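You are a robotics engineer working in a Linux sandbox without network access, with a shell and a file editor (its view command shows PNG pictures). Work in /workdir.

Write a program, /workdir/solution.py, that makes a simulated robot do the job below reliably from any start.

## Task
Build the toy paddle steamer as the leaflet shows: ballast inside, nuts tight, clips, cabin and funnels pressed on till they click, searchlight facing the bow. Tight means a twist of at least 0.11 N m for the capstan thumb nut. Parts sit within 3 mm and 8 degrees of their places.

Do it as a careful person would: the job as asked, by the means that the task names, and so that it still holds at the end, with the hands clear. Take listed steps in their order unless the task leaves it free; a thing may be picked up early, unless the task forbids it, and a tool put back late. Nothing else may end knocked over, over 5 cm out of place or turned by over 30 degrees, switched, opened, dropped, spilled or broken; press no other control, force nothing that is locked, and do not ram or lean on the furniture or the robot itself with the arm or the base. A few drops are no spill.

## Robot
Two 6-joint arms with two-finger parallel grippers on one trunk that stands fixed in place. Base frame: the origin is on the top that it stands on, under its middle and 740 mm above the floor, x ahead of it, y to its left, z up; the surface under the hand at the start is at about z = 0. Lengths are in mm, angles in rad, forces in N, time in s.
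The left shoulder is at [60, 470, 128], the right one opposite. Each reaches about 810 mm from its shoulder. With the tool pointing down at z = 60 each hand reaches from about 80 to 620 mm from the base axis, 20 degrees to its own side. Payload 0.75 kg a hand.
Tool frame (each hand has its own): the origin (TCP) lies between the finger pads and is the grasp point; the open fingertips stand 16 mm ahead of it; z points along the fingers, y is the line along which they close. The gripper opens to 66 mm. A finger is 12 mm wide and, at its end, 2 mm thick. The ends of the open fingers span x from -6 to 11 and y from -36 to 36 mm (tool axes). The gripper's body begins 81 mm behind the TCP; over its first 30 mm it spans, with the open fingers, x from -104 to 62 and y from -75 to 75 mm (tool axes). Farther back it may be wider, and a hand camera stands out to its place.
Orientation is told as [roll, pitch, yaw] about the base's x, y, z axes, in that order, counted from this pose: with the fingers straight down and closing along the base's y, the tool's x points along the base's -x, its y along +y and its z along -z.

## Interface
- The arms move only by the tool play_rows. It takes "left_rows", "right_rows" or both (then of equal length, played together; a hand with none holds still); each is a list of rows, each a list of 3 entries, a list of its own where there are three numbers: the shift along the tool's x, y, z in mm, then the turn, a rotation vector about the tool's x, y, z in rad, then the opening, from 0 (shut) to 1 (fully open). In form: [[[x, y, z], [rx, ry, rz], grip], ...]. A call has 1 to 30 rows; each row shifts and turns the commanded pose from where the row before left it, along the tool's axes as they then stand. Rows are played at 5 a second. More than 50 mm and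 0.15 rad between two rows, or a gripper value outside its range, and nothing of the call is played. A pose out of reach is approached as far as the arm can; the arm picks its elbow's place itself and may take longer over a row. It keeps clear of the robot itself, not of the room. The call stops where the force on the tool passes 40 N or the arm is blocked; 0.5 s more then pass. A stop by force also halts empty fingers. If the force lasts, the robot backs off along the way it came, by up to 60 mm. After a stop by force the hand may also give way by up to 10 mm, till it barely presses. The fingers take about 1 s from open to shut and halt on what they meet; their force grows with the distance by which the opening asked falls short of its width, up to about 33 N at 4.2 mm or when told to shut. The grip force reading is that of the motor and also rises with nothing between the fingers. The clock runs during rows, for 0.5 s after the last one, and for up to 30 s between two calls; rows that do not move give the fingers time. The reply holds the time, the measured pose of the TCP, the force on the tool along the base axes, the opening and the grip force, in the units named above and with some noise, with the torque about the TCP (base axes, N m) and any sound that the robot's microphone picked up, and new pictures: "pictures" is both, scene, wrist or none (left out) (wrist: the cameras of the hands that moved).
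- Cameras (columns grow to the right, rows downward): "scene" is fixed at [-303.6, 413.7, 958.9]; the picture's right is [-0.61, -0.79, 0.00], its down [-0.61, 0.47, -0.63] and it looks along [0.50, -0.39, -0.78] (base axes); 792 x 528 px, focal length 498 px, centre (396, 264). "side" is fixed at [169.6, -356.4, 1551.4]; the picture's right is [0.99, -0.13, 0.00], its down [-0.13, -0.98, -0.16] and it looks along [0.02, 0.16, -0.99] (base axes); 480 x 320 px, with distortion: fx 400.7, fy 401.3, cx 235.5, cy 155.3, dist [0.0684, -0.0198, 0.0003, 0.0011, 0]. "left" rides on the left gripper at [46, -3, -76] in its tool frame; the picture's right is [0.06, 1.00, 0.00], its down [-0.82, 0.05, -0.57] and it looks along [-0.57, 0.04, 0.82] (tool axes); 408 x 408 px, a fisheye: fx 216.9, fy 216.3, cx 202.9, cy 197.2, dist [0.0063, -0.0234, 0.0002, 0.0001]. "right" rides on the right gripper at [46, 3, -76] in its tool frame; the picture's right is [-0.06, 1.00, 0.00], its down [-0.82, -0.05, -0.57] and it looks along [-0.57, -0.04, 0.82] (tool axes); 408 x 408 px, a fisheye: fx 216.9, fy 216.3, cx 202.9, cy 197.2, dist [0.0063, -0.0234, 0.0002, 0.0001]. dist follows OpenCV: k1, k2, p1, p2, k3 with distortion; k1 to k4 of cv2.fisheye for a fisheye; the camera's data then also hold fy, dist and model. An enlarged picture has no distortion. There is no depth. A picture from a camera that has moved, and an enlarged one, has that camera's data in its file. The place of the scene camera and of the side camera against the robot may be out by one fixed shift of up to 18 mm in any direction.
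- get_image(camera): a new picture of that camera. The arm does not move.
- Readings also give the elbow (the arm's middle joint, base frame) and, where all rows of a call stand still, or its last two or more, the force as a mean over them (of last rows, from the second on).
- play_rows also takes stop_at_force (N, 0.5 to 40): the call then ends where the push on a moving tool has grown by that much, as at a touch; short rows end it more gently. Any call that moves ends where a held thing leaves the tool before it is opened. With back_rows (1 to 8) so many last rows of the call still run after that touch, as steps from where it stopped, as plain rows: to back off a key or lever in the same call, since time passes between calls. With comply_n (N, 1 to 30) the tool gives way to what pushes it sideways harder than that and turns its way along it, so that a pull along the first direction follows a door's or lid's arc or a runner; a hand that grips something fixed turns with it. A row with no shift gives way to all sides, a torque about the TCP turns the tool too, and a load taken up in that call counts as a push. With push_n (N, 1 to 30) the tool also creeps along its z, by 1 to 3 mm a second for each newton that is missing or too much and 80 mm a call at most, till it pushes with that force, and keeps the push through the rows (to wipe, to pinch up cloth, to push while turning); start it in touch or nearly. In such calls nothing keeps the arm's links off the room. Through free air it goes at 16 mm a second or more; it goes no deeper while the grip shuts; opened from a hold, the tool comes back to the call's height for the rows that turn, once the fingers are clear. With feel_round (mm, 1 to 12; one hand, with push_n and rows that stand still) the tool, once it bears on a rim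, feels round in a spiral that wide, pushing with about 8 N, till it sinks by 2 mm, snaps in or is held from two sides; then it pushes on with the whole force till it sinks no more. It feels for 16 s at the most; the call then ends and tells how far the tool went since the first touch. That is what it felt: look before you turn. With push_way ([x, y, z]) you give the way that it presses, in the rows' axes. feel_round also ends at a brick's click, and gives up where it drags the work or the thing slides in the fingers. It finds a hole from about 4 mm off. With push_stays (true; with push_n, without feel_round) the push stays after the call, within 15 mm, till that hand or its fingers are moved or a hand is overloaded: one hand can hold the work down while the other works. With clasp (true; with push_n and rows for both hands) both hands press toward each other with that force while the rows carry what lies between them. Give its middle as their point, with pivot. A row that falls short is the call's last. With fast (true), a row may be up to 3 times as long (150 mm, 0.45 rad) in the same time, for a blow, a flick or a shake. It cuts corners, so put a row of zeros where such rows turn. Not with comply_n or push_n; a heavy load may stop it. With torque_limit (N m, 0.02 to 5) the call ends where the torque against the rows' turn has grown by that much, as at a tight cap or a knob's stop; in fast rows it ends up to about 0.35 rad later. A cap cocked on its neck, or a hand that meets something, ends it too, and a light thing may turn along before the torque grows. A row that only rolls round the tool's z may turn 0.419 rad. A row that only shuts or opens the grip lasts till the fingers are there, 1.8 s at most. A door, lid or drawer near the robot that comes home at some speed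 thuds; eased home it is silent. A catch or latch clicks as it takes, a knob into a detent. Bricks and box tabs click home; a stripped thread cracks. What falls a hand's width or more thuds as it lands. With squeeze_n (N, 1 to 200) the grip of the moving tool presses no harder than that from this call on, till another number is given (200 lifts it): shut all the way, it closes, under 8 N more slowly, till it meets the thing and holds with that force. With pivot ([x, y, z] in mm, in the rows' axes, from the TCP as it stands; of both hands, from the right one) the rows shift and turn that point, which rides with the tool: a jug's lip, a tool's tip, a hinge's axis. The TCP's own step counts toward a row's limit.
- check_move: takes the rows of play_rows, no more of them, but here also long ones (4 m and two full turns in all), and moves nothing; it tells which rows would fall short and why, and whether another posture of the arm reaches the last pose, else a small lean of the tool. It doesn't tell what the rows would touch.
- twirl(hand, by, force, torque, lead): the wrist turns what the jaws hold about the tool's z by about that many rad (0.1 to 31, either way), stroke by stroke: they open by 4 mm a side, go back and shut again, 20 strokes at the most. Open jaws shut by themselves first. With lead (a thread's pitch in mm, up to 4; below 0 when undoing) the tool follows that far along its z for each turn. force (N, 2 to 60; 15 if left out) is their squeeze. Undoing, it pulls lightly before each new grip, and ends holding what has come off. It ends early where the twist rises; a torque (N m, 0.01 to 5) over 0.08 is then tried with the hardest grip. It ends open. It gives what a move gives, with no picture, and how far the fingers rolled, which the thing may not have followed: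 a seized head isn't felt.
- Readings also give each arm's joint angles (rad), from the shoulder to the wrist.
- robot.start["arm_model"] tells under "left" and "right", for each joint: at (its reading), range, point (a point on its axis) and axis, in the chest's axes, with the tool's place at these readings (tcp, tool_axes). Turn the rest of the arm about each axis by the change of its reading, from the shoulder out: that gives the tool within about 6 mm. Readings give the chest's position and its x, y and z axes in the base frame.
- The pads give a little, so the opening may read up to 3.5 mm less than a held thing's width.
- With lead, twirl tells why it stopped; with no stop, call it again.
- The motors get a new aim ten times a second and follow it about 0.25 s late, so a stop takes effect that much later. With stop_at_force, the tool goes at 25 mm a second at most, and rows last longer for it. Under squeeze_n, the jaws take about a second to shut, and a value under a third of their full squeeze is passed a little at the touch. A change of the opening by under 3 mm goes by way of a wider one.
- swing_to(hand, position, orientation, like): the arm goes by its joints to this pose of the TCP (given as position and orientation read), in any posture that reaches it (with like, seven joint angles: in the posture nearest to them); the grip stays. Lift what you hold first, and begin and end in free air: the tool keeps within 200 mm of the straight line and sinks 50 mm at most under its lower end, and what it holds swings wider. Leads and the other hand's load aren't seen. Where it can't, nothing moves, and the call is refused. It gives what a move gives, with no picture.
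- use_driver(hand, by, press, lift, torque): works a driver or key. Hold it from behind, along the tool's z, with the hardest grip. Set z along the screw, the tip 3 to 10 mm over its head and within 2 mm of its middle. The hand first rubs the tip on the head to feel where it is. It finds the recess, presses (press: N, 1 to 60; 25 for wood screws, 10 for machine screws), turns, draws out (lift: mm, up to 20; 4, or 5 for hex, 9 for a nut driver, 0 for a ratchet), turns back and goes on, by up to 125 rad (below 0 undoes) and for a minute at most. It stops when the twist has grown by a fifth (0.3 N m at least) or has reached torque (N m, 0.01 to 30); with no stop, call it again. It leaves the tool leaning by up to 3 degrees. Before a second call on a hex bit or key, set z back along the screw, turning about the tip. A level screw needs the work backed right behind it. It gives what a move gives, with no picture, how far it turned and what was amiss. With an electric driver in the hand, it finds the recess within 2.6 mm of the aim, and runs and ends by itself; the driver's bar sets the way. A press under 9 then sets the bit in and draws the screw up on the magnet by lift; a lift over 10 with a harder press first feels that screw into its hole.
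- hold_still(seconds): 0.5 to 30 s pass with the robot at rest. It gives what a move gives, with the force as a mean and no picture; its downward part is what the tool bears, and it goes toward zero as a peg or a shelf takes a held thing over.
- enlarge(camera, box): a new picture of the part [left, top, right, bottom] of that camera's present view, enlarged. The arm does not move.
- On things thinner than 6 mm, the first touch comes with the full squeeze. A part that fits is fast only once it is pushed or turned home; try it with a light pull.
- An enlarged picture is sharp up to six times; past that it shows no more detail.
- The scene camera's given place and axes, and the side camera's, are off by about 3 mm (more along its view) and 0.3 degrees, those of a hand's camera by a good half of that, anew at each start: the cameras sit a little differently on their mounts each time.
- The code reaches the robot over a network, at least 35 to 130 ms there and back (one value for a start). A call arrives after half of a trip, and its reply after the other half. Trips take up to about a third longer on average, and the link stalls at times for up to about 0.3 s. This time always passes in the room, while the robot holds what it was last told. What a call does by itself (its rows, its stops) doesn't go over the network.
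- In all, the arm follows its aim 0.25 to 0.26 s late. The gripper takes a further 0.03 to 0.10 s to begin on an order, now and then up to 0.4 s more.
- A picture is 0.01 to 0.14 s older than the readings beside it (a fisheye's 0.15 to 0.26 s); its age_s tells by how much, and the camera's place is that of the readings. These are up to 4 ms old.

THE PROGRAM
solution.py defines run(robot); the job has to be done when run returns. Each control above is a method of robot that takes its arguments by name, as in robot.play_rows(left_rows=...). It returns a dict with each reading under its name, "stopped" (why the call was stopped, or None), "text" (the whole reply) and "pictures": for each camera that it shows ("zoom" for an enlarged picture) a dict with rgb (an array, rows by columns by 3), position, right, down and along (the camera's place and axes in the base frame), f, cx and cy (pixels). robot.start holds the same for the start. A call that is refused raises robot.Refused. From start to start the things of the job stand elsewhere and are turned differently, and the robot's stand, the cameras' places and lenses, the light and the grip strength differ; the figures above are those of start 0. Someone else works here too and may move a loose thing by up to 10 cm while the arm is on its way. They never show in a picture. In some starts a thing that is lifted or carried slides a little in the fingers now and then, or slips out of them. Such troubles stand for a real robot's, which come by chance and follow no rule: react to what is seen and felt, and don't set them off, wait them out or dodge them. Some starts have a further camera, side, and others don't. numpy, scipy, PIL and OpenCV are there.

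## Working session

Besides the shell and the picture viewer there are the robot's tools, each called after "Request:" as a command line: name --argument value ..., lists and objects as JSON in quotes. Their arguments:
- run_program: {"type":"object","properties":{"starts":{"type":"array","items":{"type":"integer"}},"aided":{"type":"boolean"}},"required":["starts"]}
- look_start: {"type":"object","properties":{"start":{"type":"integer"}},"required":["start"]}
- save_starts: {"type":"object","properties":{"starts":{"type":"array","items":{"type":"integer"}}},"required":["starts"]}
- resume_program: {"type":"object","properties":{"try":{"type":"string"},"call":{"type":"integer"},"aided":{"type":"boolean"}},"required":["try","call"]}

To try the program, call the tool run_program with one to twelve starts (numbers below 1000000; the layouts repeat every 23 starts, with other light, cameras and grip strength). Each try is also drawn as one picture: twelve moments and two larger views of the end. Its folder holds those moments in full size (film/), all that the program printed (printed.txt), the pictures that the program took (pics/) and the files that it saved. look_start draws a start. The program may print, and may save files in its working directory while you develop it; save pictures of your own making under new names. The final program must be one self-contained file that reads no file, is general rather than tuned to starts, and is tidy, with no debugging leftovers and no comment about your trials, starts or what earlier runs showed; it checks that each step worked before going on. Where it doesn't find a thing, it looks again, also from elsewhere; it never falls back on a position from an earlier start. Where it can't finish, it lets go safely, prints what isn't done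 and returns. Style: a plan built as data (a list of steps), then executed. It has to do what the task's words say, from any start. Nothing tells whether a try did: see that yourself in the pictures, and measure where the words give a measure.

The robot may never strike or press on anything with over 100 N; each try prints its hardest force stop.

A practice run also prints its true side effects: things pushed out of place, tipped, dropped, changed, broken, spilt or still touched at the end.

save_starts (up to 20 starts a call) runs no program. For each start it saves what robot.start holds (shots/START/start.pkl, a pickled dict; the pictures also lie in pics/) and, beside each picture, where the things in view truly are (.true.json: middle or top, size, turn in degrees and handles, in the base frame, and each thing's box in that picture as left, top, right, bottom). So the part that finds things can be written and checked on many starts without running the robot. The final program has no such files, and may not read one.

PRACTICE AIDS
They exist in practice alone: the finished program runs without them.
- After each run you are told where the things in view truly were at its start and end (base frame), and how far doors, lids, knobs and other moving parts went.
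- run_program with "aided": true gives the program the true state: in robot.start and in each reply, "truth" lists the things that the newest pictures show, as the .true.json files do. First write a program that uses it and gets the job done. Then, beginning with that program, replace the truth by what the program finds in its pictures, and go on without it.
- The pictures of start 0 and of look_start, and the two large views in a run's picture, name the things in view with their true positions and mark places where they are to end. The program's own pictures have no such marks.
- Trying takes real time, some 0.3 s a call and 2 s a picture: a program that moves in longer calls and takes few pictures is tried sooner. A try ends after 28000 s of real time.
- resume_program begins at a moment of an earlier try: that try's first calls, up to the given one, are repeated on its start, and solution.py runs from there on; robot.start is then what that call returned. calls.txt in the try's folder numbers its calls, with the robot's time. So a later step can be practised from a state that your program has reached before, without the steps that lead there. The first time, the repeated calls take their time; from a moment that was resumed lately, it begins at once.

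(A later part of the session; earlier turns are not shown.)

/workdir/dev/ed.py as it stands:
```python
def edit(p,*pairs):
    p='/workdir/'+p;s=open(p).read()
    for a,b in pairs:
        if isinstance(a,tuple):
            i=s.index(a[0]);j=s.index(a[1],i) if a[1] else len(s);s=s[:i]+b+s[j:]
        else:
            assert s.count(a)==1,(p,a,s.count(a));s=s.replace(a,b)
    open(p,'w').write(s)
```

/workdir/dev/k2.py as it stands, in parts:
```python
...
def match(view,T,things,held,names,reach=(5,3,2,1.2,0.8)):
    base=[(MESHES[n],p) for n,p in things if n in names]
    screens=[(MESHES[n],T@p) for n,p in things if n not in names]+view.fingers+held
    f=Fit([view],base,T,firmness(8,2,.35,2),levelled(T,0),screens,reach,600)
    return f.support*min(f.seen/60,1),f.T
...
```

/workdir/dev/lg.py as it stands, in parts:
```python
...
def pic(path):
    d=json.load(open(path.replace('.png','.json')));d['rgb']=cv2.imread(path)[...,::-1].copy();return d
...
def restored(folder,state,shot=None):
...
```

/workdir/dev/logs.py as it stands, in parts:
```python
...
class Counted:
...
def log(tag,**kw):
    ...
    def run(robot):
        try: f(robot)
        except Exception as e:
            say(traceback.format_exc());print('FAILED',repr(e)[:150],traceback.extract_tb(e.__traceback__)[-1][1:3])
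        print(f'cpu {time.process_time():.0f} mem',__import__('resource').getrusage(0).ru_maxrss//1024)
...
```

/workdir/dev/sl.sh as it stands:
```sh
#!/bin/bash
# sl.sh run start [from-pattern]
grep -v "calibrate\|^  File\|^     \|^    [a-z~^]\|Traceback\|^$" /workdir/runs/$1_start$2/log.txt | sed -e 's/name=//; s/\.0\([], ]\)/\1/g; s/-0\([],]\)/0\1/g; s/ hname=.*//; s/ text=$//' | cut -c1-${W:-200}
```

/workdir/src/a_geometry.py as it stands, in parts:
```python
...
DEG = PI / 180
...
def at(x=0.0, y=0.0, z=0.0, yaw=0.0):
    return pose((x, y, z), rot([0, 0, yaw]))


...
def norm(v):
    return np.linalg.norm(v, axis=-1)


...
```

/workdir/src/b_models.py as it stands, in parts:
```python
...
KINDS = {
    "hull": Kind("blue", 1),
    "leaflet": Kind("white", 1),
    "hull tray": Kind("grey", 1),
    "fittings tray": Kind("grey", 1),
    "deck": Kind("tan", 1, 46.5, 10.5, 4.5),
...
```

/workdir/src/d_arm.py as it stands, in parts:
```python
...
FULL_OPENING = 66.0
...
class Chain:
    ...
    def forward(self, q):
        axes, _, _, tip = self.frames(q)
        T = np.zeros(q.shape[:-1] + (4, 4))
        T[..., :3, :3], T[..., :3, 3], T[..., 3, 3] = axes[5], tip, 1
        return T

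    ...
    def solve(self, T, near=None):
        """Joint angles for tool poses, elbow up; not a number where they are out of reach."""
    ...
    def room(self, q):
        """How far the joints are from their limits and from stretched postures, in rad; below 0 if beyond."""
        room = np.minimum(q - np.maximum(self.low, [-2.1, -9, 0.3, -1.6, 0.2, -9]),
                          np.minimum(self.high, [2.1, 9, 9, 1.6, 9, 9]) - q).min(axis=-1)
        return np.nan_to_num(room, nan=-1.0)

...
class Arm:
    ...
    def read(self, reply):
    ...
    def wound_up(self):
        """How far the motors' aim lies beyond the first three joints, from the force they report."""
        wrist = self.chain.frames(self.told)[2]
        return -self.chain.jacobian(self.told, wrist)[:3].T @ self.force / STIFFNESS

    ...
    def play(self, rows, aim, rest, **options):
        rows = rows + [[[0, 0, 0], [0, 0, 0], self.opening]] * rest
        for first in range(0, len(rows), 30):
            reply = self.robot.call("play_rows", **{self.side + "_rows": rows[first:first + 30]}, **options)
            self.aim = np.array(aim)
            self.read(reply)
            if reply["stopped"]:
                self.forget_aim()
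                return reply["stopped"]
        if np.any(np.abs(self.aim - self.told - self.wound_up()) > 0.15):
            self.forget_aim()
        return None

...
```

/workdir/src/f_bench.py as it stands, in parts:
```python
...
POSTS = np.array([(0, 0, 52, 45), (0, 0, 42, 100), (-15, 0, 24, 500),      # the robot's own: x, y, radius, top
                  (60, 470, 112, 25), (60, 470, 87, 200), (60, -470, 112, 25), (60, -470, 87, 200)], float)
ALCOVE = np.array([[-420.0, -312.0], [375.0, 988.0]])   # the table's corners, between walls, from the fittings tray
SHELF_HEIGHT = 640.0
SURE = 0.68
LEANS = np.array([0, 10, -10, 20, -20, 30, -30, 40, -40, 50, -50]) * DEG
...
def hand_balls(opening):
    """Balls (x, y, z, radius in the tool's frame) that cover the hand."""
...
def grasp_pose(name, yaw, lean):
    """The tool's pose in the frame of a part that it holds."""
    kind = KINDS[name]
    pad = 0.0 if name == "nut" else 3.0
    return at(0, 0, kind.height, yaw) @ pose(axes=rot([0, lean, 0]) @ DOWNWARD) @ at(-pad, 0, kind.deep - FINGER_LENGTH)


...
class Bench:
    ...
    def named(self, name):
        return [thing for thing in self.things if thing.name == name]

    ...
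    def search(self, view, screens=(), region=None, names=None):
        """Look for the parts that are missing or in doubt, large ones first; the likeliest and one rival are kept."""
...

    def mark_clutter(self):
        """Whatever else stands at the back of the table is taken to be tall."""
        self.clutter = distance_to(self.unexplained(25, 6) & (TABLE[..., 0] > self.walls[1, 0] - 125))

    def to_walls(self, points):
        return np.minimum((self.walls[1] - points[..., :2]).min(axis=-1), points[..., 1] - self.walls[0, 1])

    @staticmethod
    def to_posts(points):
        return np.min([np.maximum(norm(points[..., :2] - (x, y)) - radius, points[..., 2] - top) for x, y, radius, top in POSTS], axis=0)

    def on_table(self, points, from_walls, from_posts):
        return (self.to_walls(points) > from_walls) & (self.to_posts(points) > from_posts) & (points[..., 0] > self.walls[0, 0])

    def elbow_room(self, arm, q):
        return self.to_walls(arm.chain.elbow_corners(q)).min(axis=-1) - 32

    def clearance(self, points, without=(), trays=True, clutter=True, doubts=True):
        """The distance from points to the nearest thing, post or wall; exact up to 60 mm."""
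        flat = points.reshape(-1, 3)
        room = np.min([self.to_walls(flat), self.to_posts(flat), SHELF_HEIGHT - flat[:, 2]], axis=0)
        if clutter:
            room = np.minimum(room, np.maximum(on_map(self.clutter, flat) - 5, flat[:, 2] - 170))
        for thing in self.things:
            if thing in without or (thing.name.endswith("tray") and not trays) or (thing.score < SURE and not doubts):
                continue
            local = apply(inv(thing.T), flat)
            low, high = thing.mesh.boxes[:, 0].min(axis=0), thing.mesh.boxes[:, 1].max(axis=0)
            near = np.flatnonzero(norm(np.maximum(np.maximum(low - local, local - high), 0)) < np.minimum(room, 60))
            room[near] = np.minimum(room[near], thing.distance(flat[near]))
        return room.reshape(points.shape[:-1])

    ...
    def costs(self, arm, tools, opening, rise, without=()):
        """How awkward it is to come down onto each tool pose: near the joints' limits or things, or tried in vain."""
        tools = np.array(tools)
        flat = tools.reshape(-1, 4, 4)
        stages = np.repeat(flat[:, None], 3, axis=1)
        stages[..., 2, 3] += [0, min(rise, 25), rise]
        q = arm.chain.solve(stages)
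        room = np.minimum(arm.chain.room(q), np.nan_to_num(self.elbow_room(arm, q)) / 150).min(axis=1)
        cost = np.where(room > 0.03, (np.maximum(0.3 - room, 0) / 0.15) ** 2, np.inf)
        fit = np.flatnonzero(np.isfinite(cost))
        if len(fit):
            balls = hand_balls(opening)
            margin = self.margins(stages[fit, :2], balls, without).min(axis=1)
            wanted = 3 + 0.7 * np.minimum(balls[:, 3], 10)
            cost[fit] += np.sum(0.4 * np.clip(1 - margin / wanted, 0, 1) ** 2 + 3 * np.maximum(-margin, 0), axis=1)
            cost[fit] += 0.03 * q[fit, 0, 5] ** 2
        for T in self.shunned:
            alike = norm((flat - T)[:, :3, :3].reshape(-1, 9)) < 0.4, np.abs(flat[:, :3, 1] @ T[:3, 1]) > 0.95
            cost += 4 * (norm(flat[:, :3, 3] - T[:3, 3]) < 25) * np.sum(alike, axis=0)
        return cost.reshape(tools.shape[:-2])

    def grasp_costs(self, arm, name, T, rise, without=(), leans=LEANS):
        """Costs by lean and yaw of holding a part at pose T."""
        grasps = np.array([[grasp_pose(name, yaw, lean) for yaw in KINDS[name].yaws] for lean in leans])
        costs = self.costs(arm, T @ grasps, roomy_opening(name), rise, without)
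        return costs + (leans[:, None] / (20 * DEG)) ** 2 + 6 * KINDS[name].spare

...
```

View /workdir/pics/m.png

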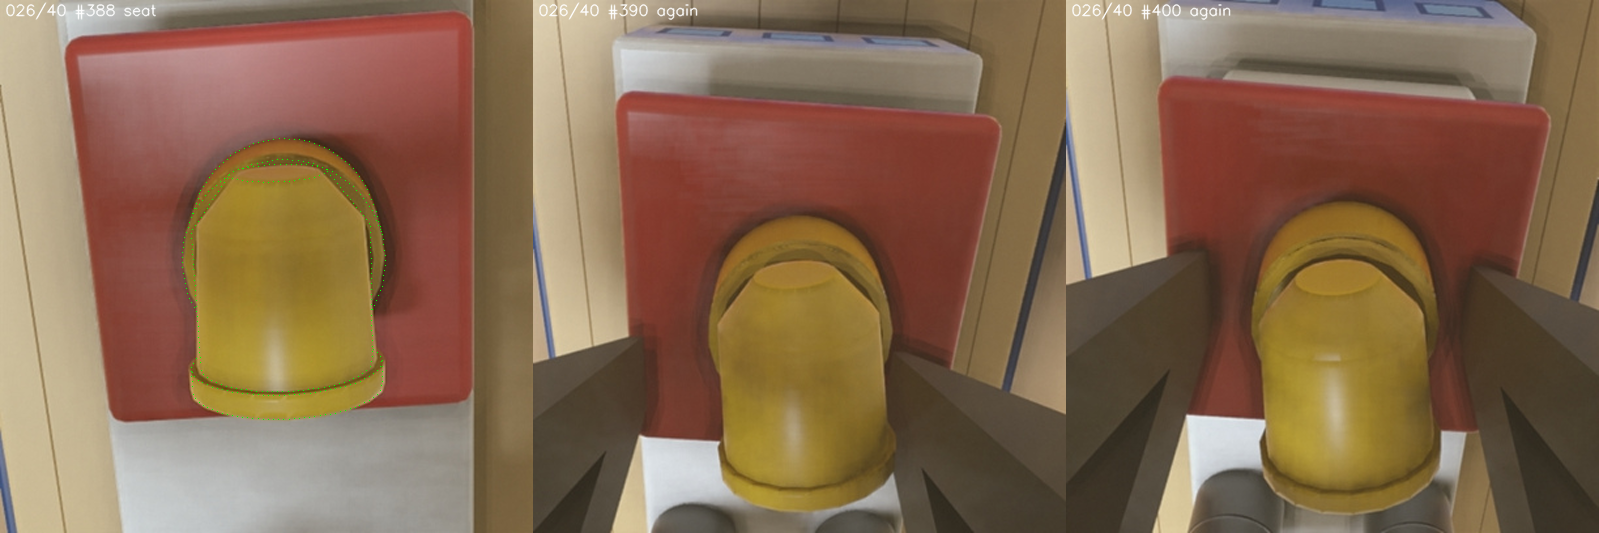

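```bash
cd /workdir; cat dev/tr.py; grep -n "def trace" -A12 dev/logs.py; python3 dev/tr.py 026_start40 900 993 | grep " l " | tail -4 | cut -c1-170; python3 - <<'E'
import re,subprocess,numpy as np
L=[]
for f in ['026_start40','026_start41','026_start47','026_start48']:
    out=subprocess.run(['python3','dev/tr.py',f,'0','2000'],capture_output=True,text=True).stdout.splitlines()
    for l in out:
        m=re.match(r'(\d+) t(\d+) (\w) tool \[(.*?)\] lag \[(.*?)\] mid \[(.*?)\]',l)
        if m: L.append((f,int(m[1]),int(m[2]),m[3],np.array(m[4].split(),float),np.array(m[5].split(),float),np.array(m[6].split(),float)))
bad=[x for x in L if abs(x[6][0])>10]
print(len(L),len(bad))
for x in bad[:25]: print(x[0],x[1],x[3],x[4],x[5],x[6])
E
```

```text
import pickle,sys,numpy as np
np.set_printoptions(precision=2,suppress=True,linewidth=220)
def traces(folder):
    out=[]
    with open(f'/workdir/runs/{folder}/trace.pkl','rb') as f:
        while True:
            try: out.append(pickle.load(f))
            except (EOFError,pickle.UnpicklingError): return out
if __name__=='__main__':
    a,b=int(sys.argv[2]),int(sys.argv[3])
    for e in traces(sys.argv[1]):
        if a<=e['c']<=b and e['aim'] is not None:
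            print(e['c'],f"t{e['t']:.0f}",e['side'][0],'tool',e['tool'][:3,3].round(1),'lag',((e['aim']-e['told'])*1000).round(0).astype(int),'mid',(e['edges'].mean(0)*1000).round(0).astype(int),'half',(np.diff(e['edges'],axis=0)[0]*500).round(0).astype(int),'F',e['force'].round(0).astype(int),'M',e['torque'],'w',e['width'],e['grasp'])
48:def trace(a):
49-    with open('trace.pkl','ab') as f: pickle.dump(dict(c=STATE['calls'],t=STATE['t'],side=a.side,told=a.told,aim=getattr(a,'aim',None),edges=np.array(getattr(a,'edges',0)),force=a.force,torque=a.reply.get(a.side+'_wrist_torque'),width=a.width,tool=a.tool,grasp=a.reply.get(a.side+'_grasp_force')),f)
992 t1512 l tool [260.8  52.1 168.9] lag [ -5  28 -29  -1  12   3] mid [-47  14 -14  -4   8 -39] half [ 2 18  6  0  3  2] F [-4  8 -2] M [0.09, 0.12, 0.02] w 65.9 0.0
993 t1513 l tool [260.9  51.9 169. ] lag [ -5  28 -28  -1  13   3] mid [ -3   9 -24  -2  15   1] half [ 2 18  6  0  3  2] F [-4  8 -2] M [0.11, 0.11, 0.0] w 65.9 0.1
3180 107
026_start40 18 l [254.1  52.9 197.6] [ 2. 19. -7.  0. -5.  9.] [-24.   0.  -9.   0.   3. -16.]
026_start40 40 l [388.7 458.9 274.9] [-28.  22. -36.  26.  15. -24.] [-35.  10. -17.  27.  13. -26.]
026_start40 57 l [412.6 359.3 221.3] [-22.  18.  -3.  21.   0. -16.] [-30.   6. -30.  25.  13. -22.]
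026_start40 59 l [579.7 374.2 209.7] [-13.   8. -15.  25.  -3.  -8.] [-20.   2.  -9.  23.   2. -18.]
026_start40 61 l [247.6 421.5 218.5] [-25.   1. -13.  23.  21. -23.] [-15.  -8.  -9.  27.  -1. -10.]
026_start40 63 l [303.1 462.  275.6] [-33.  11. -22.  21.  16. -37.] [-24.  17. -19.  20.  19. -21.]
026_start40 64 r [ 583.9 -486.8  210. ] [ -5. -33.  67.  -4. -38.   1.] [11.  0.  0. -5.  2. 10.]
026_start40 81 l [494.5 189.1 222.3] [ -9.  19. -16.  18.   8.   0.] [-35.  -5. -16.  22.  14. -35.]
026_start40 85 l [560.5 520.8 168.7] [-11.  14. -25.  35.  14. -10.] [-21.   9. -17.  23.  22. -18.]
026_start40 87 l [200.1 312.4 223.7] [ -7.  15. -14.   2.  10.  -4.] [-13.  -2. -19.  34.  16. -12.]
026_start40 91 l [289.5 427.  266.3] [ 126.   40.  -59.   33.    5. -285.] [ 21.  32. -12. -16.  15.  23.]
026_start40 92 l [303.  465.3 271.6] [-34.  16. -20.  27.   4. -34.] [ 21.  32. -12. -16.  15.  23.]
026_start40 98 l [268.4 448.6 117.4] [-24.  -8.  -2.  25.   0. -22.] [-36.   0. -14.  27.   6. -32.]
026_start40 100 l [265.5 444.6  87.3] [-15.  13.  -3.  32.   8. -30.] [-22.   8.  -8.  24.   2. -24.]
026_start40 101 l [266.4 448.7  90.4] [-13.  -7. -14.  28.  15. -24.] [-13.   3.  -9.  31.  10. -27.]
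026_start40 102 l [264.7 448.   66.5] [-18.  16.  -4.  30.   6. -34.] [-14.   3.  -9.  27.  12. -21.]
026_start40 104 l [264.8 448.   62.2] [-17.  19.  -6.  30.   5. -31.] [-15.   4.  -9.  30.   9. -35.]
026_start40 105 l [264.8 447.9  61.9] [-17.  18.  -6.  30.   6. -32.] [-14.   8. -11.  30.   8. -31.]
026_start40 106 l [262.4 449.1 101. ] [-20.   3. -24.  29.  12. -30.] [-14.   8. -11.  30.   8. -31.]
026_start40 107 l [292.4 163.5 111.1] [-6. 24. -3.  4.  5. -7.] [-14.  14. -19.  30.   9. -31.]
026_start40 184 l [225.9 334.4  55.9] [-7. 33. -4. 10. -2. -9.] [-14.  13.  -8.   9.   1. -15.]
026_start40 220 l [421.9 391.5  91.2] [-10.  19.  -4.  25.   4. -17.] [-11.   8. -10.  24.   5. -22.]
026_start40 253 r [ 252.5 -278.    77.9] [ 2. 15.  1.  3. -3. -2.] [12.  6. -3. -6.  3. 10.]
026_start40 347 l [109.  248.7  84.5] [  5.  23.   0. -11.   6.  14.] [-35.  17. -10.  -8.   2. -30.]
026_start40 848 l [266.6  58.7 144.6] [  1.  27. -12.   0.  -8.  10.] [-40.  12.  -4.  25.   5. -31.]
```

```bash
cd /workdir; cat dev/k10.py; grep -n "KINDS = " -B8 -A22 src/b_models.py | cut -c1-190; W=200 dev/sl.sh 026 21 | grep -v "head pan" | grep -A22 "== step 7" | cut -c1-190
```

```text
import sys,types,collections
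exec(open('/workdir/dev/lg.py').read().split("if __name__")[0])
LAST={}
def log(tag,**kw): LAST.update(kw)
R=[]
for f in sys.argv[1:]:
    E=entries(f)
    for n,(tag,kw) in enumerate(E):
        if tag=='boat': B=[(MESHES[nm],kw['T']@inv([T for a,T,s in kw['things'] if a=='hull'][0])@T) for nm,T,s in kw['things']]
        if tag=='held': F=inv(view_of(kw).fingers[0][1]);H,TL,S0=F@kw['T'],F@kw['tool'],kw['support'][1]
        if tag=='dip' and kw['name']!='deck':
            v=view_of(kw);F=v.fingers[0][1];job=Workplace.__new__(Workplace);job.holder=types.SimpleNamespace(tool=F@TL);job.held=Thing(kw['name'],at());job.in_hand=inv(TL)@H
            before=F@H;v.fingers=v.fingers+B;job.see_held(v);after=F@TL@job.in_hand
            nxt=next(t for t,k in E[n+1:] if t in('dip','boat','trouble'));last=nxt!='dip'
            R.append((f,n,kw['name'],last,S0,*LAST['support'],LAST['seen'],np.degrees(np.arccos(min(after[2,2],1))),np.degrees(np.arccos(min(before[2,2],1))),gap(before,after)[:3],kw['miss']))
pickle.dump(R,open('/tmp/R.pkl','wb'))
for nm in PARTS:
    r=[x for x in R if x[2]==nm]
    if r: print(nm.ljust(13),len(r),'drop',np.percentile([x[4]-x[5] for x in r],[50,95,100]),'fit',np.percentile([x[6] for x in r],[0,5,50]),'tilt',np.percentile([x[8] for x in r],[50,95,100]).round(),'dz',np.percentile([x[10][2] for x in r],[0,5,50,95,100]).round(1))
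for x in R:
    if x[8]>7 or x[6]<.6 or norm(x[10])>2.5: print(x[0][:3],x[0][9:],x[1],x[2],x[3],np.round(x[4:7],2),x[7],round(x[8]),x[10].round(1),x[11][:3].round(1))
158-        self.paint, self.order, self.count, self.perch = paint, order, count, perch
159-        self.width, self.height, self.deep = width, height, deep
160-        grips = {**dict.fromkeys(yaws, width), **dict(spare)}
161-        self.yaws, self.widths = np.array(list(grips)) * DEG, list(grips.values())
162-        self.spare = np.arange(len(grips)) >= len(yaws)
163-
164-
165-ANY, SQUARELY = range(0, 360, 15), (0, 90, 180, 270)
166:KINDS = {
167-    "hull": Kind("blue", 1),
168-    "leaflet": Kind("white", 1),
169-    "hull tray": Kind("grey", 1),
170-    "fittings tray": Kind("grey", 1),
171-    "deck": Kind("tan", 1, 46.5, 10.5, 4.5),
172-    "cabin": Kind("white", 1, 54.7, 24, 8),
173-    "paddle wheel": Kind("red", 2, 46, 52, 8),
174-    "funnel": Kind("red", 0, 18, 50, 8, ANY, count=2),
175-    "wheelhouse": Kind("white", 4, 36, 21, 6, SQUARELY),
176-    "roof": Kind("red", 4, 44, 9, 4.5, SQUARELY),
177-    "ballast": Kind("steel", 2, 30, 12, 5),
178-    "mast": Kind("brown", 0, 12, 42, 7, ANY),
179-    "searchlight": Kind("yellow", 1, 21, 10, 5, SQUARELY),
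180-    "clip": Kind("yellow", 2, 28, 11, 5, (90, 270), count=2, spare={0: 16, 180: 16}),
181-    "crown": Kind("yellow", 8, 25, 11, 6, range(0, 360, 45), count=2),
182-    "nut": Kind("black", 0, 24, 20, 7, ANY, count=2),
183-    "basket": Kind("green", 0, 26, 9, 5, ANY),
184-    "life ring": Kind("orange", 0, 28, 3.8, 3.8, ANY, count=2, perch=7.0),
185-    "pennant": Kind("red", 1, 12, 12, 5, spare=dict.fromkeys((-35, 35, 145, 215), 12)),
186-}
187-PARTS = [name for name, kind in KINDS.items() if kind.width]
== step 7 stern nut call 318 t 518 cpu 48
#143 t518 c318 plan nut cost=0 lean=0 yaw=345 side=left at=[500.61,215.48,-0.18] relay=None
#144 t527 c321 locate nut score=0.9 moved=[-3.91,2.04,-1.54,0,0.02,0]
#145 t532 c324 close nut score=0.92 moved=[-0.65,-0.09,0,0,0,-0.02]
#146 t542 c330 grip nut width=22.3 miss=[-0.92,1.98,-1.89,0.01,0.01,0] shift=[0.3,-0.1,0.1,0,0,0]
#147 t548 c333 boat support=0.86 moved=[1.31,1.53,-1.03,0,0.01,0]
#148 t548 c334 held nut support=[0.86,0.86] seen=209 moved=[-0.29,0.64,-0.16,0,0,-0.01]
#149 t548 c334 mouth hull support=0.93 seen=77 moved=[0.17,0.28,0.04,0,0,0.01]
#150 t552 c337 held nut support=[0.91,0.91] seen=211 moved=[0.31,-0.03,-0.23,0,0,0]
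#151 t552 c337 mouth hull support=0.93 seen=87 moved=[0.13,-0.37,-0.1,-0.01,0,0.01]
#152 t557 c340 trim tries=2 miss=[-0.15,0.18,0,0.76,-0.16,-0.15] above=10.36
#153 t560 c342 dip nut miss=[3.44,-0.27,1.04,-0.54,0.49,0.06]
#154 t564 c344 dip nut miss=[3.58,0.15,-5.41,0.03,0.61,0.18]
#155 t566 c345 press newtons=2 left=9.69 force=[-7.4,10.85,-1.95] heard=
#156 t571 c349 boat support=0.79 moved=[-4.92,5.82,1.35,-0.02,0.01,-0.01]
#157 t571 c350 nut nut support=0.41 moved=[-3.26,-0.98,-0.27]
#158 t589 c374 findboat support=0.89 moved=[0.44,-1.42,0.09,0,-0.02,0]
#159 t596 c376 boat support=0.85 moved=[-0.69,1.03,0.67,-0.01,0.01,0]
#160 t596 c377 nut nut support=0.4 moved=[4.52,-1.29,0.83]
#161 t614 c401 findboat support=0.89 moved=[0.69,-1.05,0.14,0.01,-0.02,0]
#162 t622 c403 boat support=0.82 moved=[-0.51,0.56,1.08,-0.01,0.01,0]
#163 t622 c404 nut nut support=0.46 moved=[5.27,-0.61,0.06]
#164 t639 c428 findboat support=0.89 moved=[0.52,-0.55,-0.28,0.01,-0.02,0]
```

```bash
cd /workdir; grep -n "class Fit" -A75 src/c_vision.py; grep -h "out of reach" runs/026_start42/printed.txt | head -3 | cut -c1-400
```

```text
242:class Fit:
243-    """A body's pose T from the edges in some views, with its information.
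244-
245-    support is the share of the outline that the pictures bear out; all_round weighs each of its sides alike.
246-    """
247-
248-    def __init__(self, views, bodies, T, belief, prior=None, screens=(), reach=(3.0, 1.5, 0.8), count=350):
249-        prior = T if prior is None else prior
250-        self.support, self.all_round, self.seen, self.information = 0.0, 0.0, 0, np.zeros((6, 6))
251-        for width in reach:
252-            parts, sides = [], []
253-            for view in views:
254-                outline = Outline(view, [(mesh, T @ local) for mesh, local in bodies], screens, count)
255-                if len(outline.points) >= 8:
256-                    scale = view.scale(outline.points[np.argmin(norm(outline.points - view.T[:3, 3]))])
257-                    pixels = int(np.clip(np.ceil(width * scale), 3, 30))
258-                    parts.append((motion_rows(view, outline, T[:3, 3]), *outline.contrasts(view, pixels), pixels,
259-                                  np.hypot(0.35, 0.15 * scale), min(outline.spacing / 12, 1.0)))
260-                    sides.append(outline.sides())
261-            if not parts:
262-                break
263-            step, away = np.zeros(6), gap(T, prior)
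264-            for share in (0.5, 0.4, 0.3, 0.25, 0.2, 0.2):
265-                H, g, matches = np.zeros((6, 6)), np.zeros(6), []
266-                for J, offsets, strengths, pixels, noise, worth in parts:
267-                    aim, weight = pull(offsets, strengths, J @ step, max(share * pixels, 2 * noise))
268-                    matches.append(weight)
269-                    weight = weight * worth / noise ** 2
270-                    H += J.T @ (J * weight[:, None])
271-                    g += J.T @ (weight * aim)
272-                step = np.linalg.solve(H + belief, g + belief @ away)
273-            T = nudged(T, step)
274-            matches = np.concatenate(matches)
275-            self.support, self.seen, self.information = float(matches.mean() / 0.8), len(matches), H
276-            sides = np.concatenate(sides)
277-            shares = [matches[sides == side] for side in range(8)]
278-            self.all_round = float(np.mean([share.mean() for share in shares if len(share) > 0.02 * len(sides)]) / 0.8)
279-        self.T = T
280-
281-
282-def alone(mesh):
283-    return [(mesh, np.eye(4))]
284-
285-
286-def edge_maps(view):
287-    """Edge strength in eight directions."""
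288-    if "edges" not in view.cache:
289-        gx, gy = (cv2.Sobel(view.tones, cv2.CV_32F, *order) / 4 for order in ((1, 0), (0, 1)))
290-        xx, xy, yy = (np.sum(a * b, axis=2) for a, b in ((gx, gx), (gx, gy), (gy, gy)))
291-        view.cache["edges"] = maps = []
292-        for c, s in np.float32(circle(1, 16)[:8]):
293-            facing = np.maximum(c * c * xx + 2 * c * s * xy + s * s * yy, 0)
294-            maps.append(cv2.GaussianBlur(edge_weight(np.sqrt(facing)) * (facing / (xx + yy + 1e-9)) ** 3, (0, 0), 0.7))
295-    return view.cache["edges"]
296-
297-
298-def facing_spots(view, mesh, T, count):
299-    """Points on a body's faces that are turned to the camera, with their paints."""
300-    sight = unit(apply(inv(T), view.T[:3, 3]) - mesh.spots)
301-    chosen = np.flatnonzero(np.sum(sight * mesh.spot_normals, axis=1) > np.linspace(0, 7, len(sight)) % 1)[:count]
302-    return apply(T, mesh.spots[chosen]), mesh.spot_paint[chosen]
303-
304-
305-def in_sight(view, points, screens):
306-    seen = view.shows(view.project(points), 1)
307-    for mesh, T in screens:
308-        back = inv(T)
309-        seen[seen] = ~mesh.hides(apply(back, view.T[:3, 3]), apply(back, points[seen]))
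310-    return seen
311-
312-
313-def paint_match(view, mesh, T, screens=()):
314-    """How well the picture shows the body's paints, and which share of the body is in sight."""
315-    points, paints = facing_spots(view, mesh, T, 80)
316-    seen = in_sight(view, points, screens)
317-    if not seen.any():
```

```bash
cd /workdir; python3 - <<'E'
import re,glob,numpy as np
R=[]
for f in glob.glob('runs/02[3-6]_start*/printed.txt'):
    L=open(f).read().splitlines()
    for i,l in enumerate(L):
        m=re.search(r' trim .*above=([-\d.]+)',l)
        if m:
            nxt=[x for x in L[i+1:i+4] if ' dip ' in x]
            if nxt:
                d=re.search(r'name=(.*?) miss=\[(.*?)\]',nxt[0]) or re.search(r'dip (.*?) miss=\[(.*?)\]',nxt[0])
                v=np.array(re.split(r'[ ,]+',d[2].strip()),float)
                R.append((float(m[1]),*v[:3]))
R=np.array(R);print(len(R))
for a,b in [(-9,2),(2,4),(4,6),(6,7),(7,8),(8,9),(9,11),(11,30)]:
    r=R[(R[:,0]>=a)&(R[:,0]<b)]
    if len(r): print(a,b,len(r),'|x|',np.percentile(abs(r[:,1]),[50,90]).round(1),'|y|',np.percentile(abs(r[:,2]),[50,90]).round(1),'entered',(r[:,3]<-4).mean().round(2))
E
```

```text
0Traceback (most recent call last):
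  File "<stdin>", line 15, in <module>
IndexError: too many indices for array: array is 1-dimensional, but 2 were indexed
```

```bash
cd /workdir; grep -h " trim \| dip " runs/026_start40/printed.txt | head -4 | cut -c1-250; cat dev/sl.sh; cat dev/logs.py | head -60
```

```text
#!/bin/bash
# sl.sh run start [from-pattern]
grep -v "calibrate\|^  File\|^     \|^    [a-z~^]\|Traceback\|^$" /workdir/runs/$1_start$2/log.txt | sed -e 's/name=//; s/\.0\([], ]\)/\1/g; s/-0\([],]\)/0\1/g; s/ hname=.*//; s/ text=$//' | cut -c1-${W:-200}
import pickle,time,traceback,os,sys
np.set_printoptions(precision=2,suppress=True,linewidth=200)
STATE=dict(calls=0,t=0.0)
def say(*a):
    with open('log.txt','a') as f: print(*a,file=f)
class Counted:
    def __init__(s,robot): s._r=robot
    def __getattr__(s,k):
        v=getattr(s._r,k)
        if not callable(v) or k=='Refused': return v
        def call(**kw):
            STATE['calls']+=1;r=v(**kw);STATE['t']=r.get('time_s',STATE['t'])
            if r.get('stopped'): say('   STOPPED',k,r['stopped'][:150],[(x,r[x]) for x in r if x.endswith(('position','_force','angles')) and x[:5] in('left_','right') and 'grasp' not in x and (x[:4] in str(list(kw)) or x[:4] in str(kw.get('hand')))])
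            extra=[l for l in r.get('text','').splitlines() if (k in('play_rows',) or l.startswith('heard')) and not l.startswith(('left_','right_','time_s','chest','left joints allow','right joints allow','stops so far','stopped in','head pan'))]
            if extra: say('   TEXT',' / '.join(extra)[:300],k,STATE['calls'])
            return r
        return call
def log(tag,**kw):
    line=' '.join(f'{k}={(np.array(v).round(2).tolist() if isinstance(v,(np.ndarray,list,float,tuple)) else v)}'.replace(', ',',') for k,v in kw.items() if k not in('view','things','T','tool','held'))
    if 'things' in kw: kw['things']=[(t.name,t.T,t.score) for t in kw['things']]
    if 'view' in kw:
        v=kw['view'];kw['view']={k:x for k,x in v.__dict__.items() if k not in('rgb','cache','fingers','robot')}
        kw['view']['fingerT']=[T for _,T in getattr(v,'fingers',[])]
        kw['view']['jpg']=cv2.imencode('.jpg',v.rgb[...,::-1],[cv2.IMWRITE_JPEG_QUALITY,96,cv2.IMWRITE_JPEG_SAMPLING_FACTOR,cv2.IMWRITE_JPEG_SAMPLING_FACTOR_444])[1]
    STATE['n']=STATE.get('n',-1)+1
    say(f"#{STATE['n']} t{STATE['t']:.0f} c{STATE['calls']} {tag} {line}")
    with open('log.pkl','ab') as f: pickle.dump((tag,kw),f)
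def save_state(job,k):
    d=dict(arms=[{x:v for x,v in a.__dict__.items() if x in('mount','told_mount','offsets','opening','wood','aim','edges','heading','told','width','force')} for a in job.arms],
      things=[(t.name,t.T,t.score,t.place,[l for l,x in job.fitted.items() if x is t]) for t in job.bench.things],bare=job.bench.bare,clutter=job.bench.clutter,walls=job.bench.walls,shift=job.scene_shift,calls=STATE['calls'],step=k,sprung=job.sprung())
    pickle.dump(d,open(f'state{k}.pkl','wb'));say(f'== step {k} {PLAN[k].label if k<len(PLAN) else ""} call {STATE["calls"]} t {STATE["t"]:.0f} cpu {time.process_time():.0f}')
def load_state(robot,folder,k):
    import types
    d=pickle.load(open(f'{folder}/state{k}.pkl','rb'));job=Builder(types.SimpleNamespace(start=pickle.load(open(f'{folder}/start.pkl','rb'))));job.robot.robot=robot
    for a,x in zip(job.arms,d['arms']): a.__dict__.update(x)
    for n,T,s,p,l in d['things']:
        t=Thing(n,T,s);t.place=p;job.bench.things.append(t)
        for x in l: job.fitted[x]=t
    job.bench.bare,job.bench.clutter,job.scene_shift=d['bare'],d['clutter'],d['shift'];job.hull=job.fitted['hull'];job.bench.walls=d.get('walls',job.bench.walls);job.unheard=job.sprung()-d.get('sprung',0);STATE['calls']=d['calls']
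    return job
def guarded(f):
    def run(robot):
        try: f(robot)
        except Exception as e:
            say(traceback.format_exc());print('FAILED',repr(e)[:150],traceback.extract_tb(e.__traceback__)[-1][1:3])
        print(f'cpu {time.process_time():.0f} mem',__import__('resource').getrusage(0).ru_maxrss//1024)
    return run
def trace(a):
    with open('trace.pkl','ab') as f: pickle.dump(dict(c=STATE['calls'],t=STATE['t'],side=a.side,told=a.told,aim=getattr(a,'aim',None),edges=np.array(getattr(a,'edges',0)),force=a.force,torque=a.reply.get(a.side+'_wrist_torque'),width=a.width,tool=a.tool,grasp=a.reply.get(a.side+'_grasp_force')),f)
```

```bash
cd /workdir; python3 - <<'E'
import re,glob,numpy as np
R=[]
for f in glob.glob('runs/02[3-6]_start*/log.txt'):
    L=open(f).read().splitlines()
    for i,l in enumerate(L):
        m=re.search(r' trim .*above=([-\d.]+)',l)
        if m:
            nxt=[x for x in L[i+1:i+4] if ' dip ' in x]
            if nxt:
                d=re.search(r'name=(.*?) miss=\[(.*?)\]',nxt[0])
                v=np.array(re.split(r'[ ,]+',d[2].strip()),float)
                R.append((float(m[1]),*v[:3]))
R=np.array(R);print(len(R))
for a,b in [(-9,2),(2,4),(4,6),(6,7),(7,8),(8,9),(9,11),(11,30)]:
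    r=R[(R[:,0]>=a)&(R[:,0]<b)]
    if len(r): print(a,b,len(r),'|x|',np.percentile(abs(r[:,1]),[50,90]).round(1),'|y|',np.percentile(abs(r[:,2]),[50,90]).round(1),'entered',(r[:,3]<-4).mean().round(2))
E
grep -h "out of reach" runs/026_start42/log.txt | head -2 | cut -c1-400
```

```text
881
-9 2 37 |x| [0.4 1. ] |y| [0.3 0.9] entered 0.65
2 4 201 |x| [0.6 1.6] |y| [0.4 1. ] entered 0.73
4 6 402 |x| [0.6 1.7] |y| [0.4 1.2] entered 0.73
6 7 91 |x| [0.7 1.5] |y| [0.4 1. ] entered 0.63
7 8 53 |x| [0.6 2.1] |y| [0.4 0.8] entered 0.51
8 9 42 |x| [0.9 2.6] |y| [0.6 1.3] entered 0.64
9 11 37 |x| [0.8 2. ] |y| [0.4 1.2] entered 0.65
11 30 18 |x| [1.  2.8] |y| [0.9 1.5] entered 0.5
   TEXT right hand out of reach, approached as far as the arm can: row 23 (row 23: the arm would meet the robot's body; short by 10.0 mm and 0.0 rad) play_rows 133
   TEXT right hand out of reach, approached as far as the arm can: row 5 (row 5: the arm would meet the robot's body; short by 3.0 mm and 0.0 rad) play_rows 1091
```

```bash
cd /workdir; python3 - <<'E'
import sys;sys.path.insert(0,'/workdir/dev')
from ed import edit
edit('src/f_bench.py',
('''(60, 470, 112, 25), (60, 470, 87, 200), (60, -470, 112, 25), (60, -470, 87, 200)], float)
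''','''(60, 470, 112, 25), (60, 470, 87, 200), (60, -470, 112, 25), (60, -470, 87, 200)], float)
KEEP_OUT = 114.0, 80.0   # radius and top of the space round its own shoulder that a hand is not let into
'''),
('''    def clearance(self, points''','''    @staticmethod
    def own_room(arm, q):
        """How far the hand, open and where the robot reckons it to be, is from the space that it is not let into."""
        tools, balls = arm.chain.forward(q - arm.offsets), hand_balls(FULL_OPENING)
        points = balls[:, :3] @ np.swapaxes(tools[..., :3, :3], -1, -2) + tools[..., None, :3, 3]
        beyond = np.stack([norm(points[..., :2] - arm.chain.shoulder[:2]), points[..., 2]], axis=-1) - KEEP_OUT
        return np.min(norm(np.maximum(beyond, 0)) + np.minimum(beyond.max(axis=-1), 0) - balls[:, 3], axis=-1)

    def clearance(self, points'''),
('''            cost[fit] += 0.03 * q[fit, 0, 5] ** 2
''','''            cost[fit] += 0.03 * q[fit, 0, 5] ** 2 + 0.3 * np.maximum(4 - self.own_room(arm, q[fit]).min(axis=1), 0) ** 2
'''))
edit('src/d_arm.py',
('''        if np.any(np.abs(self.aim - self.told - self.wound_up()) > 0.15):
''','''        if fell_short or np.any(np.abs(self.aim - self.told - self.wound_up()) > 0.15):
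'''),
('''        rows = rows + [[[0, 0, 0], [0, 0, 0], self.opening]] * rest
''','''        rows, fell_short = rows + [[[0, 0, 0], [0, 0, 0], self.opening]] * rest, False
'''),
('''            self.read(reply)
            if reply["stopped"]:''','''            self.read(reply)
            fell_short |= "out of reach" in reply.get("text", "")
            if reply["stopped"]:'''))
E
cat > dev/k9.py <<'E'
import sys
exec(open('/workdir/dev/lg.py').read().split("if __name__")[0]); exec("def pic(path):"+open('/workdir/dev/lg.py').read().split("def pic(path):")[1])
job=restored('026_start42',17);B=job.bench;t=B.named('searchlight')[0];arm=job.arms[1]
t.T=at(117-8,-610,0,98*DEG)
for posts in (0,1):
    if posts: POSTS[3:]=[(60, 470, 112, 76), (60, 470, 62, 200), (60, -470, 112, 76), (60, -470, 62, 200)]
    c=B.grasp_costs(arm,'searchlight',t.T,55,[t])
    G=t.T@np.array([[grasp_pose('searchlight',y,l) for y in KINDS['searchlight'].yaws] for l in LEANS])
    q=arm.chain.solve(G);m=B.own_room(arm,q)
    for i,l in enumerate(LEANS): print(round(l/DEG),c[i].round(0),m[i].round(0),arm.chain.room(q[i]).round(2))
E
python3 dev/k9.py; grep -h "out of reach" runs/0[12]*/log.txt | cut -c1-170 | sort | uniq -c | sort -rn | head -30; grep -l "out of reach" runs/0[12]*/log.txt
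```

```text
0 [689. 363.  79. 425.] [  5. -20.   1. -20.] [0.11 0.35 0.36 0.36]
10 [1266.  467.  126.  351.] [ -6. -23.   8. -18.] [0.23 0.34 0.47 0.39]
-10 [312. 276. 514. 497.] [ 17. -18.  -8. -22.] [0.05 0.38 0.26 0.34]
20 [2051.  573.  330.  254.] [-20. -27.  18. -16.] [0.13 0.35 0.57 0.43]
-20 [  inf  191. 1251.  543.] [ 29. -17. -19. -26.] [0.02 0.42 0.15 0.34]
30 [3266.  640.  661.  156.] [-42. -30.  31. -13.] [0.03 0.17 0.67 0.48]
-30 [  inf  119. 2260.  569.] [ 36. -14. -33. -29.] [-0.01  0.45  0.05  0.2 ]
40 [  inf   inf 1019.  104.] [-65. -32.  34. -13.] [-0.06  0.03  0.76  0.53]
-40 [ inf  71.  inf 577.] [ 35. -11. -49. -32.] [-0.02  0.31 -0.05  0.05]
50 [  inf   inf 1275.  121.] [-91. -36.  32.  -7.] [-0.11 -0.08  0.76  0.59]
-50 [inf 59. inf inf] [ 34.  -9. -69. -33.] [-0.03  0.2  -0.11 -0.06]
0 [229. 343.   4. 313.] [  5. -20.   1. -20.] [0.11 0.35 0.36 0.36]
10 [596. 446. 126. 246.] [ -6. -23.   8. -18.] [0.23 0.34 0.47 0.39]
-10 [ 39. 270. 106. 406.] [ 17. -18.  -8. -22.] [0.05 0.38 0.26 0.34]
20 [1329.  559.  330.  184.] [-20. -27.  18. -16.] [0.13 0.35 0.57 0.43]
-20 [ inf 204. 643. 538.] [ 29. -17. -19. -26.] [0.02 0.42 0.15 0.34]
30 [2606.  704.  661.  120.] [-42. -30.  31. -13.] [0.03 0.17 0.67 0.48]
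-30 [  inf  142. 1801.  763.] [ 36. -14. -33. -29.] [-0.01  0.45  0.05  0.2 ]
40 [  inf   inf 1019.  105.] [-65. -32.  34. -13.] [-0.06  0.03  0.76  0.53]
-40 [ inf  84.  inf 955.] [ 35. -11. -49. -32.] [-0.02  0.31 -0.05  0.05]
50 [  inf   inf 1275.  122.] [-91. -36.  32.  -7.] [-0.11 -0.08  0.76  0.59]
-50 [inf 61. inf inf] [ 34.  -9. -69. -33.] [-0.03  0.2  -0.11 -0.06]
      5    TEXT left hand out of reach, approached as far as the arm can: row 1 (row 1: joint 6 at its end (1 is at the shoulder); short by 1.0 mm and 0.122 rad)
      2    TEXT right hand out of reach, approached as far as the arm can: row 3 (row 3: the arm would meet the robot's body; short by 5.0 mm and 0.017 rad) play_rows 1067
      2    TEXT right hand out of reach, approached as far as the arm can: row 1 (row 1: the arm would meet the robot's body; short by 4.0 mm and 0.017 rad) play_rows 1074
      2    TEXT right hand out of reach, approached as far as the arm can: row 1 (row 1: the arm would meet the robot's body; short by 4.0 mm and 0.017 rad) play_rows 1073
      2    TEXT right hand out of reach, approached as far as the arm can: row 1 (row 1: the arm would meet the robot's body; short by 4.0 mm and 0.017 rad) play_rows 1072
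      2    TEXT right hand out of reach, approached as far as the arm can: row 1 (row 1: the arm would meet the robot's body; short by 3.0 mm and 0.017 rad) play_rows 1070
      1    TEXT right hand out of reach, approached as far as the arm can: row 8 (row 8: the arm would meet the robot's body; short by 9.0 mm and 0.07 rad) play_rows 952
      1    TEXT right hand out of reach, approached as far as the arm can: row 5 (row 5: the arm would meet the robot's body; short by 7.0 mm and 0.0 rad) play_rows 927
      1    TEXT right hand out of reach, approached as far as the arm can: row 5 (row 5: the arm would meet the robot's body; short by 3.0 mm and 0.0 rad) play_rows 1091
      1    TEXT right hand out of reach, approached as far as the arm can: row 4 (row 4: the arm would meet the robot's body; short by 7.0 mm and 0.07 rad) play_rows 935
      1    TEXT right hand out of reach, approached as far as the arm can: row 3 (row 3: the arm would meet the robot's body; short by 8.0 mm and 0.017 rad) play_rows 1102
      1    TEXT right hand out of reach, approached as far as the arm can: row 3 (row 3: the arm would meet the robot's body; short by 8.0 mm and 0.0 rad) play_rows 1148
      1    TEXT right hand out of reach, approached as far as the arm can: row 3 (row 3: the arm would meet the robot's body; short by 7.0 mm and 0.017 rad) play_rows 998
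      1    TEXT right hand out of reach, approached as far as the arm can: row 3 (row 3: the arm would meet the robot's body; short by 6.0 mm and 0.0 rad) play_rows 1001
      1    TEXT right hand out of reach, approached as far as the arm can: row 3 (row 3: the arm would meet the robot's body; short by 5.0 mm and 0.017 rad) play_rows 1034
      1    TEXT right hand out of reach, approached as far as the arm can: row 3 (row 3: the arm would meet the robot's body; short by 5.0 mm and 0.0 rad) play_rows 1127
      1    TEXT right hand out of reach, approached as far as the arm can: row 3 (row 3: the arm would meet the robot's body; short by 4.0 mm and 0.0 rad) play_rows 1146
      1    TEXT right hand out of reach, approached as far as the arm can: row 3 (row 3: the arm would meet the robot's body; short by 4.0 mm and 0.0 rad) play_rows 1097
      1    TEXT right hand out of reach, approached as far as the arm can: row 3 (row 3: the arm would meet the robot's body; short by 12.0 mm and 0.017 rad)
      1    TEXT right hand out of reach, approached as far as the arm can: row 3 (row 3: the arm would meet the robot's body; short by 10.0 mm and 0.035 rad) play_rows 1099
      1    TEXT right hand out of reach, approached as far as the arm can: row 28 (row 28: the arm would meet the robot's body; short by 10.0 mm and 0.0 rad) play_rows 994
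      1    TEXT right hand out of reach, approached as far as the arm can: row 23 (row 23: the arm would meet the robot's body; short by 10.0 mm and 0.0 rad) play_rows 133
      1    TEXT right hand out of reach, approached as far as the arm can: row 2 (row 2: the arm would meet the robot's body; short by 9.0 mm and 0.017 rad) play_rows 1107
      1    TEXT right hand out of reach, approached as far as the arm can: row 2 (row 2: the arm would meet the robot's body; short by 9.0 mm and 0.017 rad) play_rows 1057
      1    TEXT right hand out of reach, approached as far as the arm can: row 2 (row 2: the arm would meet the robot's body; short by 9.0 mm and 0.017 rad) play_rows 1043
      1    TEXT right hand out of reach, approached as far as the arm can: row 2 (row 2: the arm would meet the robot's body; short by 9.0 mm and 0.0 rad) play_rows 984
      1    TEXT right hand out of reach, approached as far as the arm can: row 2 (row 2: the arm would meet the robot's body; short by 9.0 mm and 0.0 rad) play_rows 966
      1    TEXT right hand out of reach, approached as far as the arm can: row 2 (row 2: the arm would meet the robot's body; short by 9.0 mm and 0.0 rad) play_rows 962
      1    TEXT right hand out of reach, approached as far as the arm can: row 2 (row 2: the arm would meet the robot's body; short by 9.0 mm and 0.0 rad) play_rows 940
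      1    TEXT right hand out of reach, approached as far as the arm can: row 2 (row 2: the arm would meet the robot's body; short by 9.0 mm and 0.0 rad) play_rows 1124
runs/015_start5/log.txt
runs/022_start8/log.txt
runs/023_start16/log.txt
runs/024_start19/log.txt
runs/025_start38/log.txt
runs/026_start20/log.txt
runs/026_start42/log.txt
runs/026_start62/log.txt
```

```bash
cd /workdir; for f in 022_start8 023_start16 024_start19 025_start38 026_start20 026_start62; do echo $f $(grep -c "out of reach" runs/$f/log.txt); grep -m2 -B1 -A1 "out of reach" runs/$f/log.txt | sed 's/approached as far as the arm can//' | cut -c1-190; done
```

```text
022_start8 1
#474 t1729 c1133 locate name=pennant score=0.94 moved=[-0.23,-0.98,0.57,-0.01,-0.0,0.01]
   TEXT right hand out of reach, : row 3 (row 3: the arm would meet the robot's body; short by 12.0 mm and 0.017 rad)
#475 t1733 c1137 close name=pennant score=0.81 moved=[-0.09,0.48,-0.24,0.01,0.0,0.0]
023_start16 20
#399 t1589 c1066 locate name=searchlight score=0.88 moved=[3.06,4.91,-0.03,-0.0,-0.01,0.05]
   TEXT right hand out of reach, : row 3 (row 3: the arm would meet the robot's body; short by 5.0 mm and 0.017 rad) play_rows 1067
   TEXT right hand out of reach, : row 2 (row 2: the arm would meet the robot's body; short by 5.0 mm and 0.017 rad) play_rows 1068
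   TEXT right hand out of reach, : row 1 (row 1: the arm would meet the robot's body; short by 16.0 mm and 0.017 rad) play_rows 1069
024_start19 65
#341 t1384 c925 plan name=searchlight cost=13.45 lean=-50.0 yaw=90.0 side=right at=[109.55,-608.33,-1.3] relay=None
   TEXT right hand out of reach, : row 5 (row 5: the arm would meet the robot's body; short by 7.0 mm and 0.0 rad) play_rows 927
#342 t1392 c928 locate name=searchlight score=0.73 moved=[-0.82,-0.67,4.39,-0.08,0.19,-0.01]
#343 t1392 c928 plan name=searchlight cost=9.56 lean=-40.0 yaw=90.0 side=right at=[108.73,-609.0,3.1] relay=None
   TEXT right hand out of reach, : row 2 (row 2: the arm would meet the robot's body; short by 4.0 mm and 0.035 rad) play_rows 929
#344 t1394 c930 locate name=searchlight score=0.68 moved=[-0.71,-1.2,0.68,0.04,-0.01,0.1]
025_start38 2
#309 t1293 c829 plan name=crown cost=5.02 lean=30.0 yaw=0.0 side=right at=[165.99,-392.41,0.21] relay=None
   TEXT right hand out of reach, : row 16 (row 16: the arm would meet the robot's body; short by 6.0 mm and 0.0 rad) play_rows 830
#310 t1297 c831 locate name=crown score=0.89 moved=[-0.56,2.23,-4.43,0.01,0.0,0.01]
   TEXT right hand out of reach, : row 2 (row 2: the arm would meet the robot's body; short by 17.0 mm and 0.017 rad) play_rows 832
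#311 t1302 c835 close name=crown score=0.05 moved=[2.13,1.22,4.1,0.0,0.0,0.18]
026_start20 2
#91 t350 c219 locate name=clip score=0.93 moved=[-0.1,0.22,-2.27,-0.02,0.03,-0.0]
   TEXT left hand out of reach, : row 3 (row 3: the arm would meet the robot's body; short by 6.0 mm and 0.0 rad) play_rows 220
   TEXT left hand out of reach, : row 3 (row 3: the arm would meet the robot's body; short by 3.0 mm and 0.0 rad) play_rows 222
#92 t355 c224 close name=clip score=0.98 moved=[-0.35,0.38,-0.98,-0.0,0.0,0.0]
026_start62 26
#393 t1502 c1000 locate name=searchlight score=0.87 moved=[-4.14,6.81,-0.09,0.0,-0.02,0.03]
   TEXT right hand out of reach, : row 3 (row 3: the arm would meet the robot's body; short by 6.0 mm and 0.0 rad) play_rows 1001
   TEXT right hand out of reach, : row 1 (row 1: the arm would meet the robot's body; short by 4.0 mm and 0.017 rad) play_rows 1002
   TEXT right hand out of reach, : row 1 (row 1: the arm would meet the robot's body; short by 9.0 mm and 0.0 rad) play_rows 1003
```

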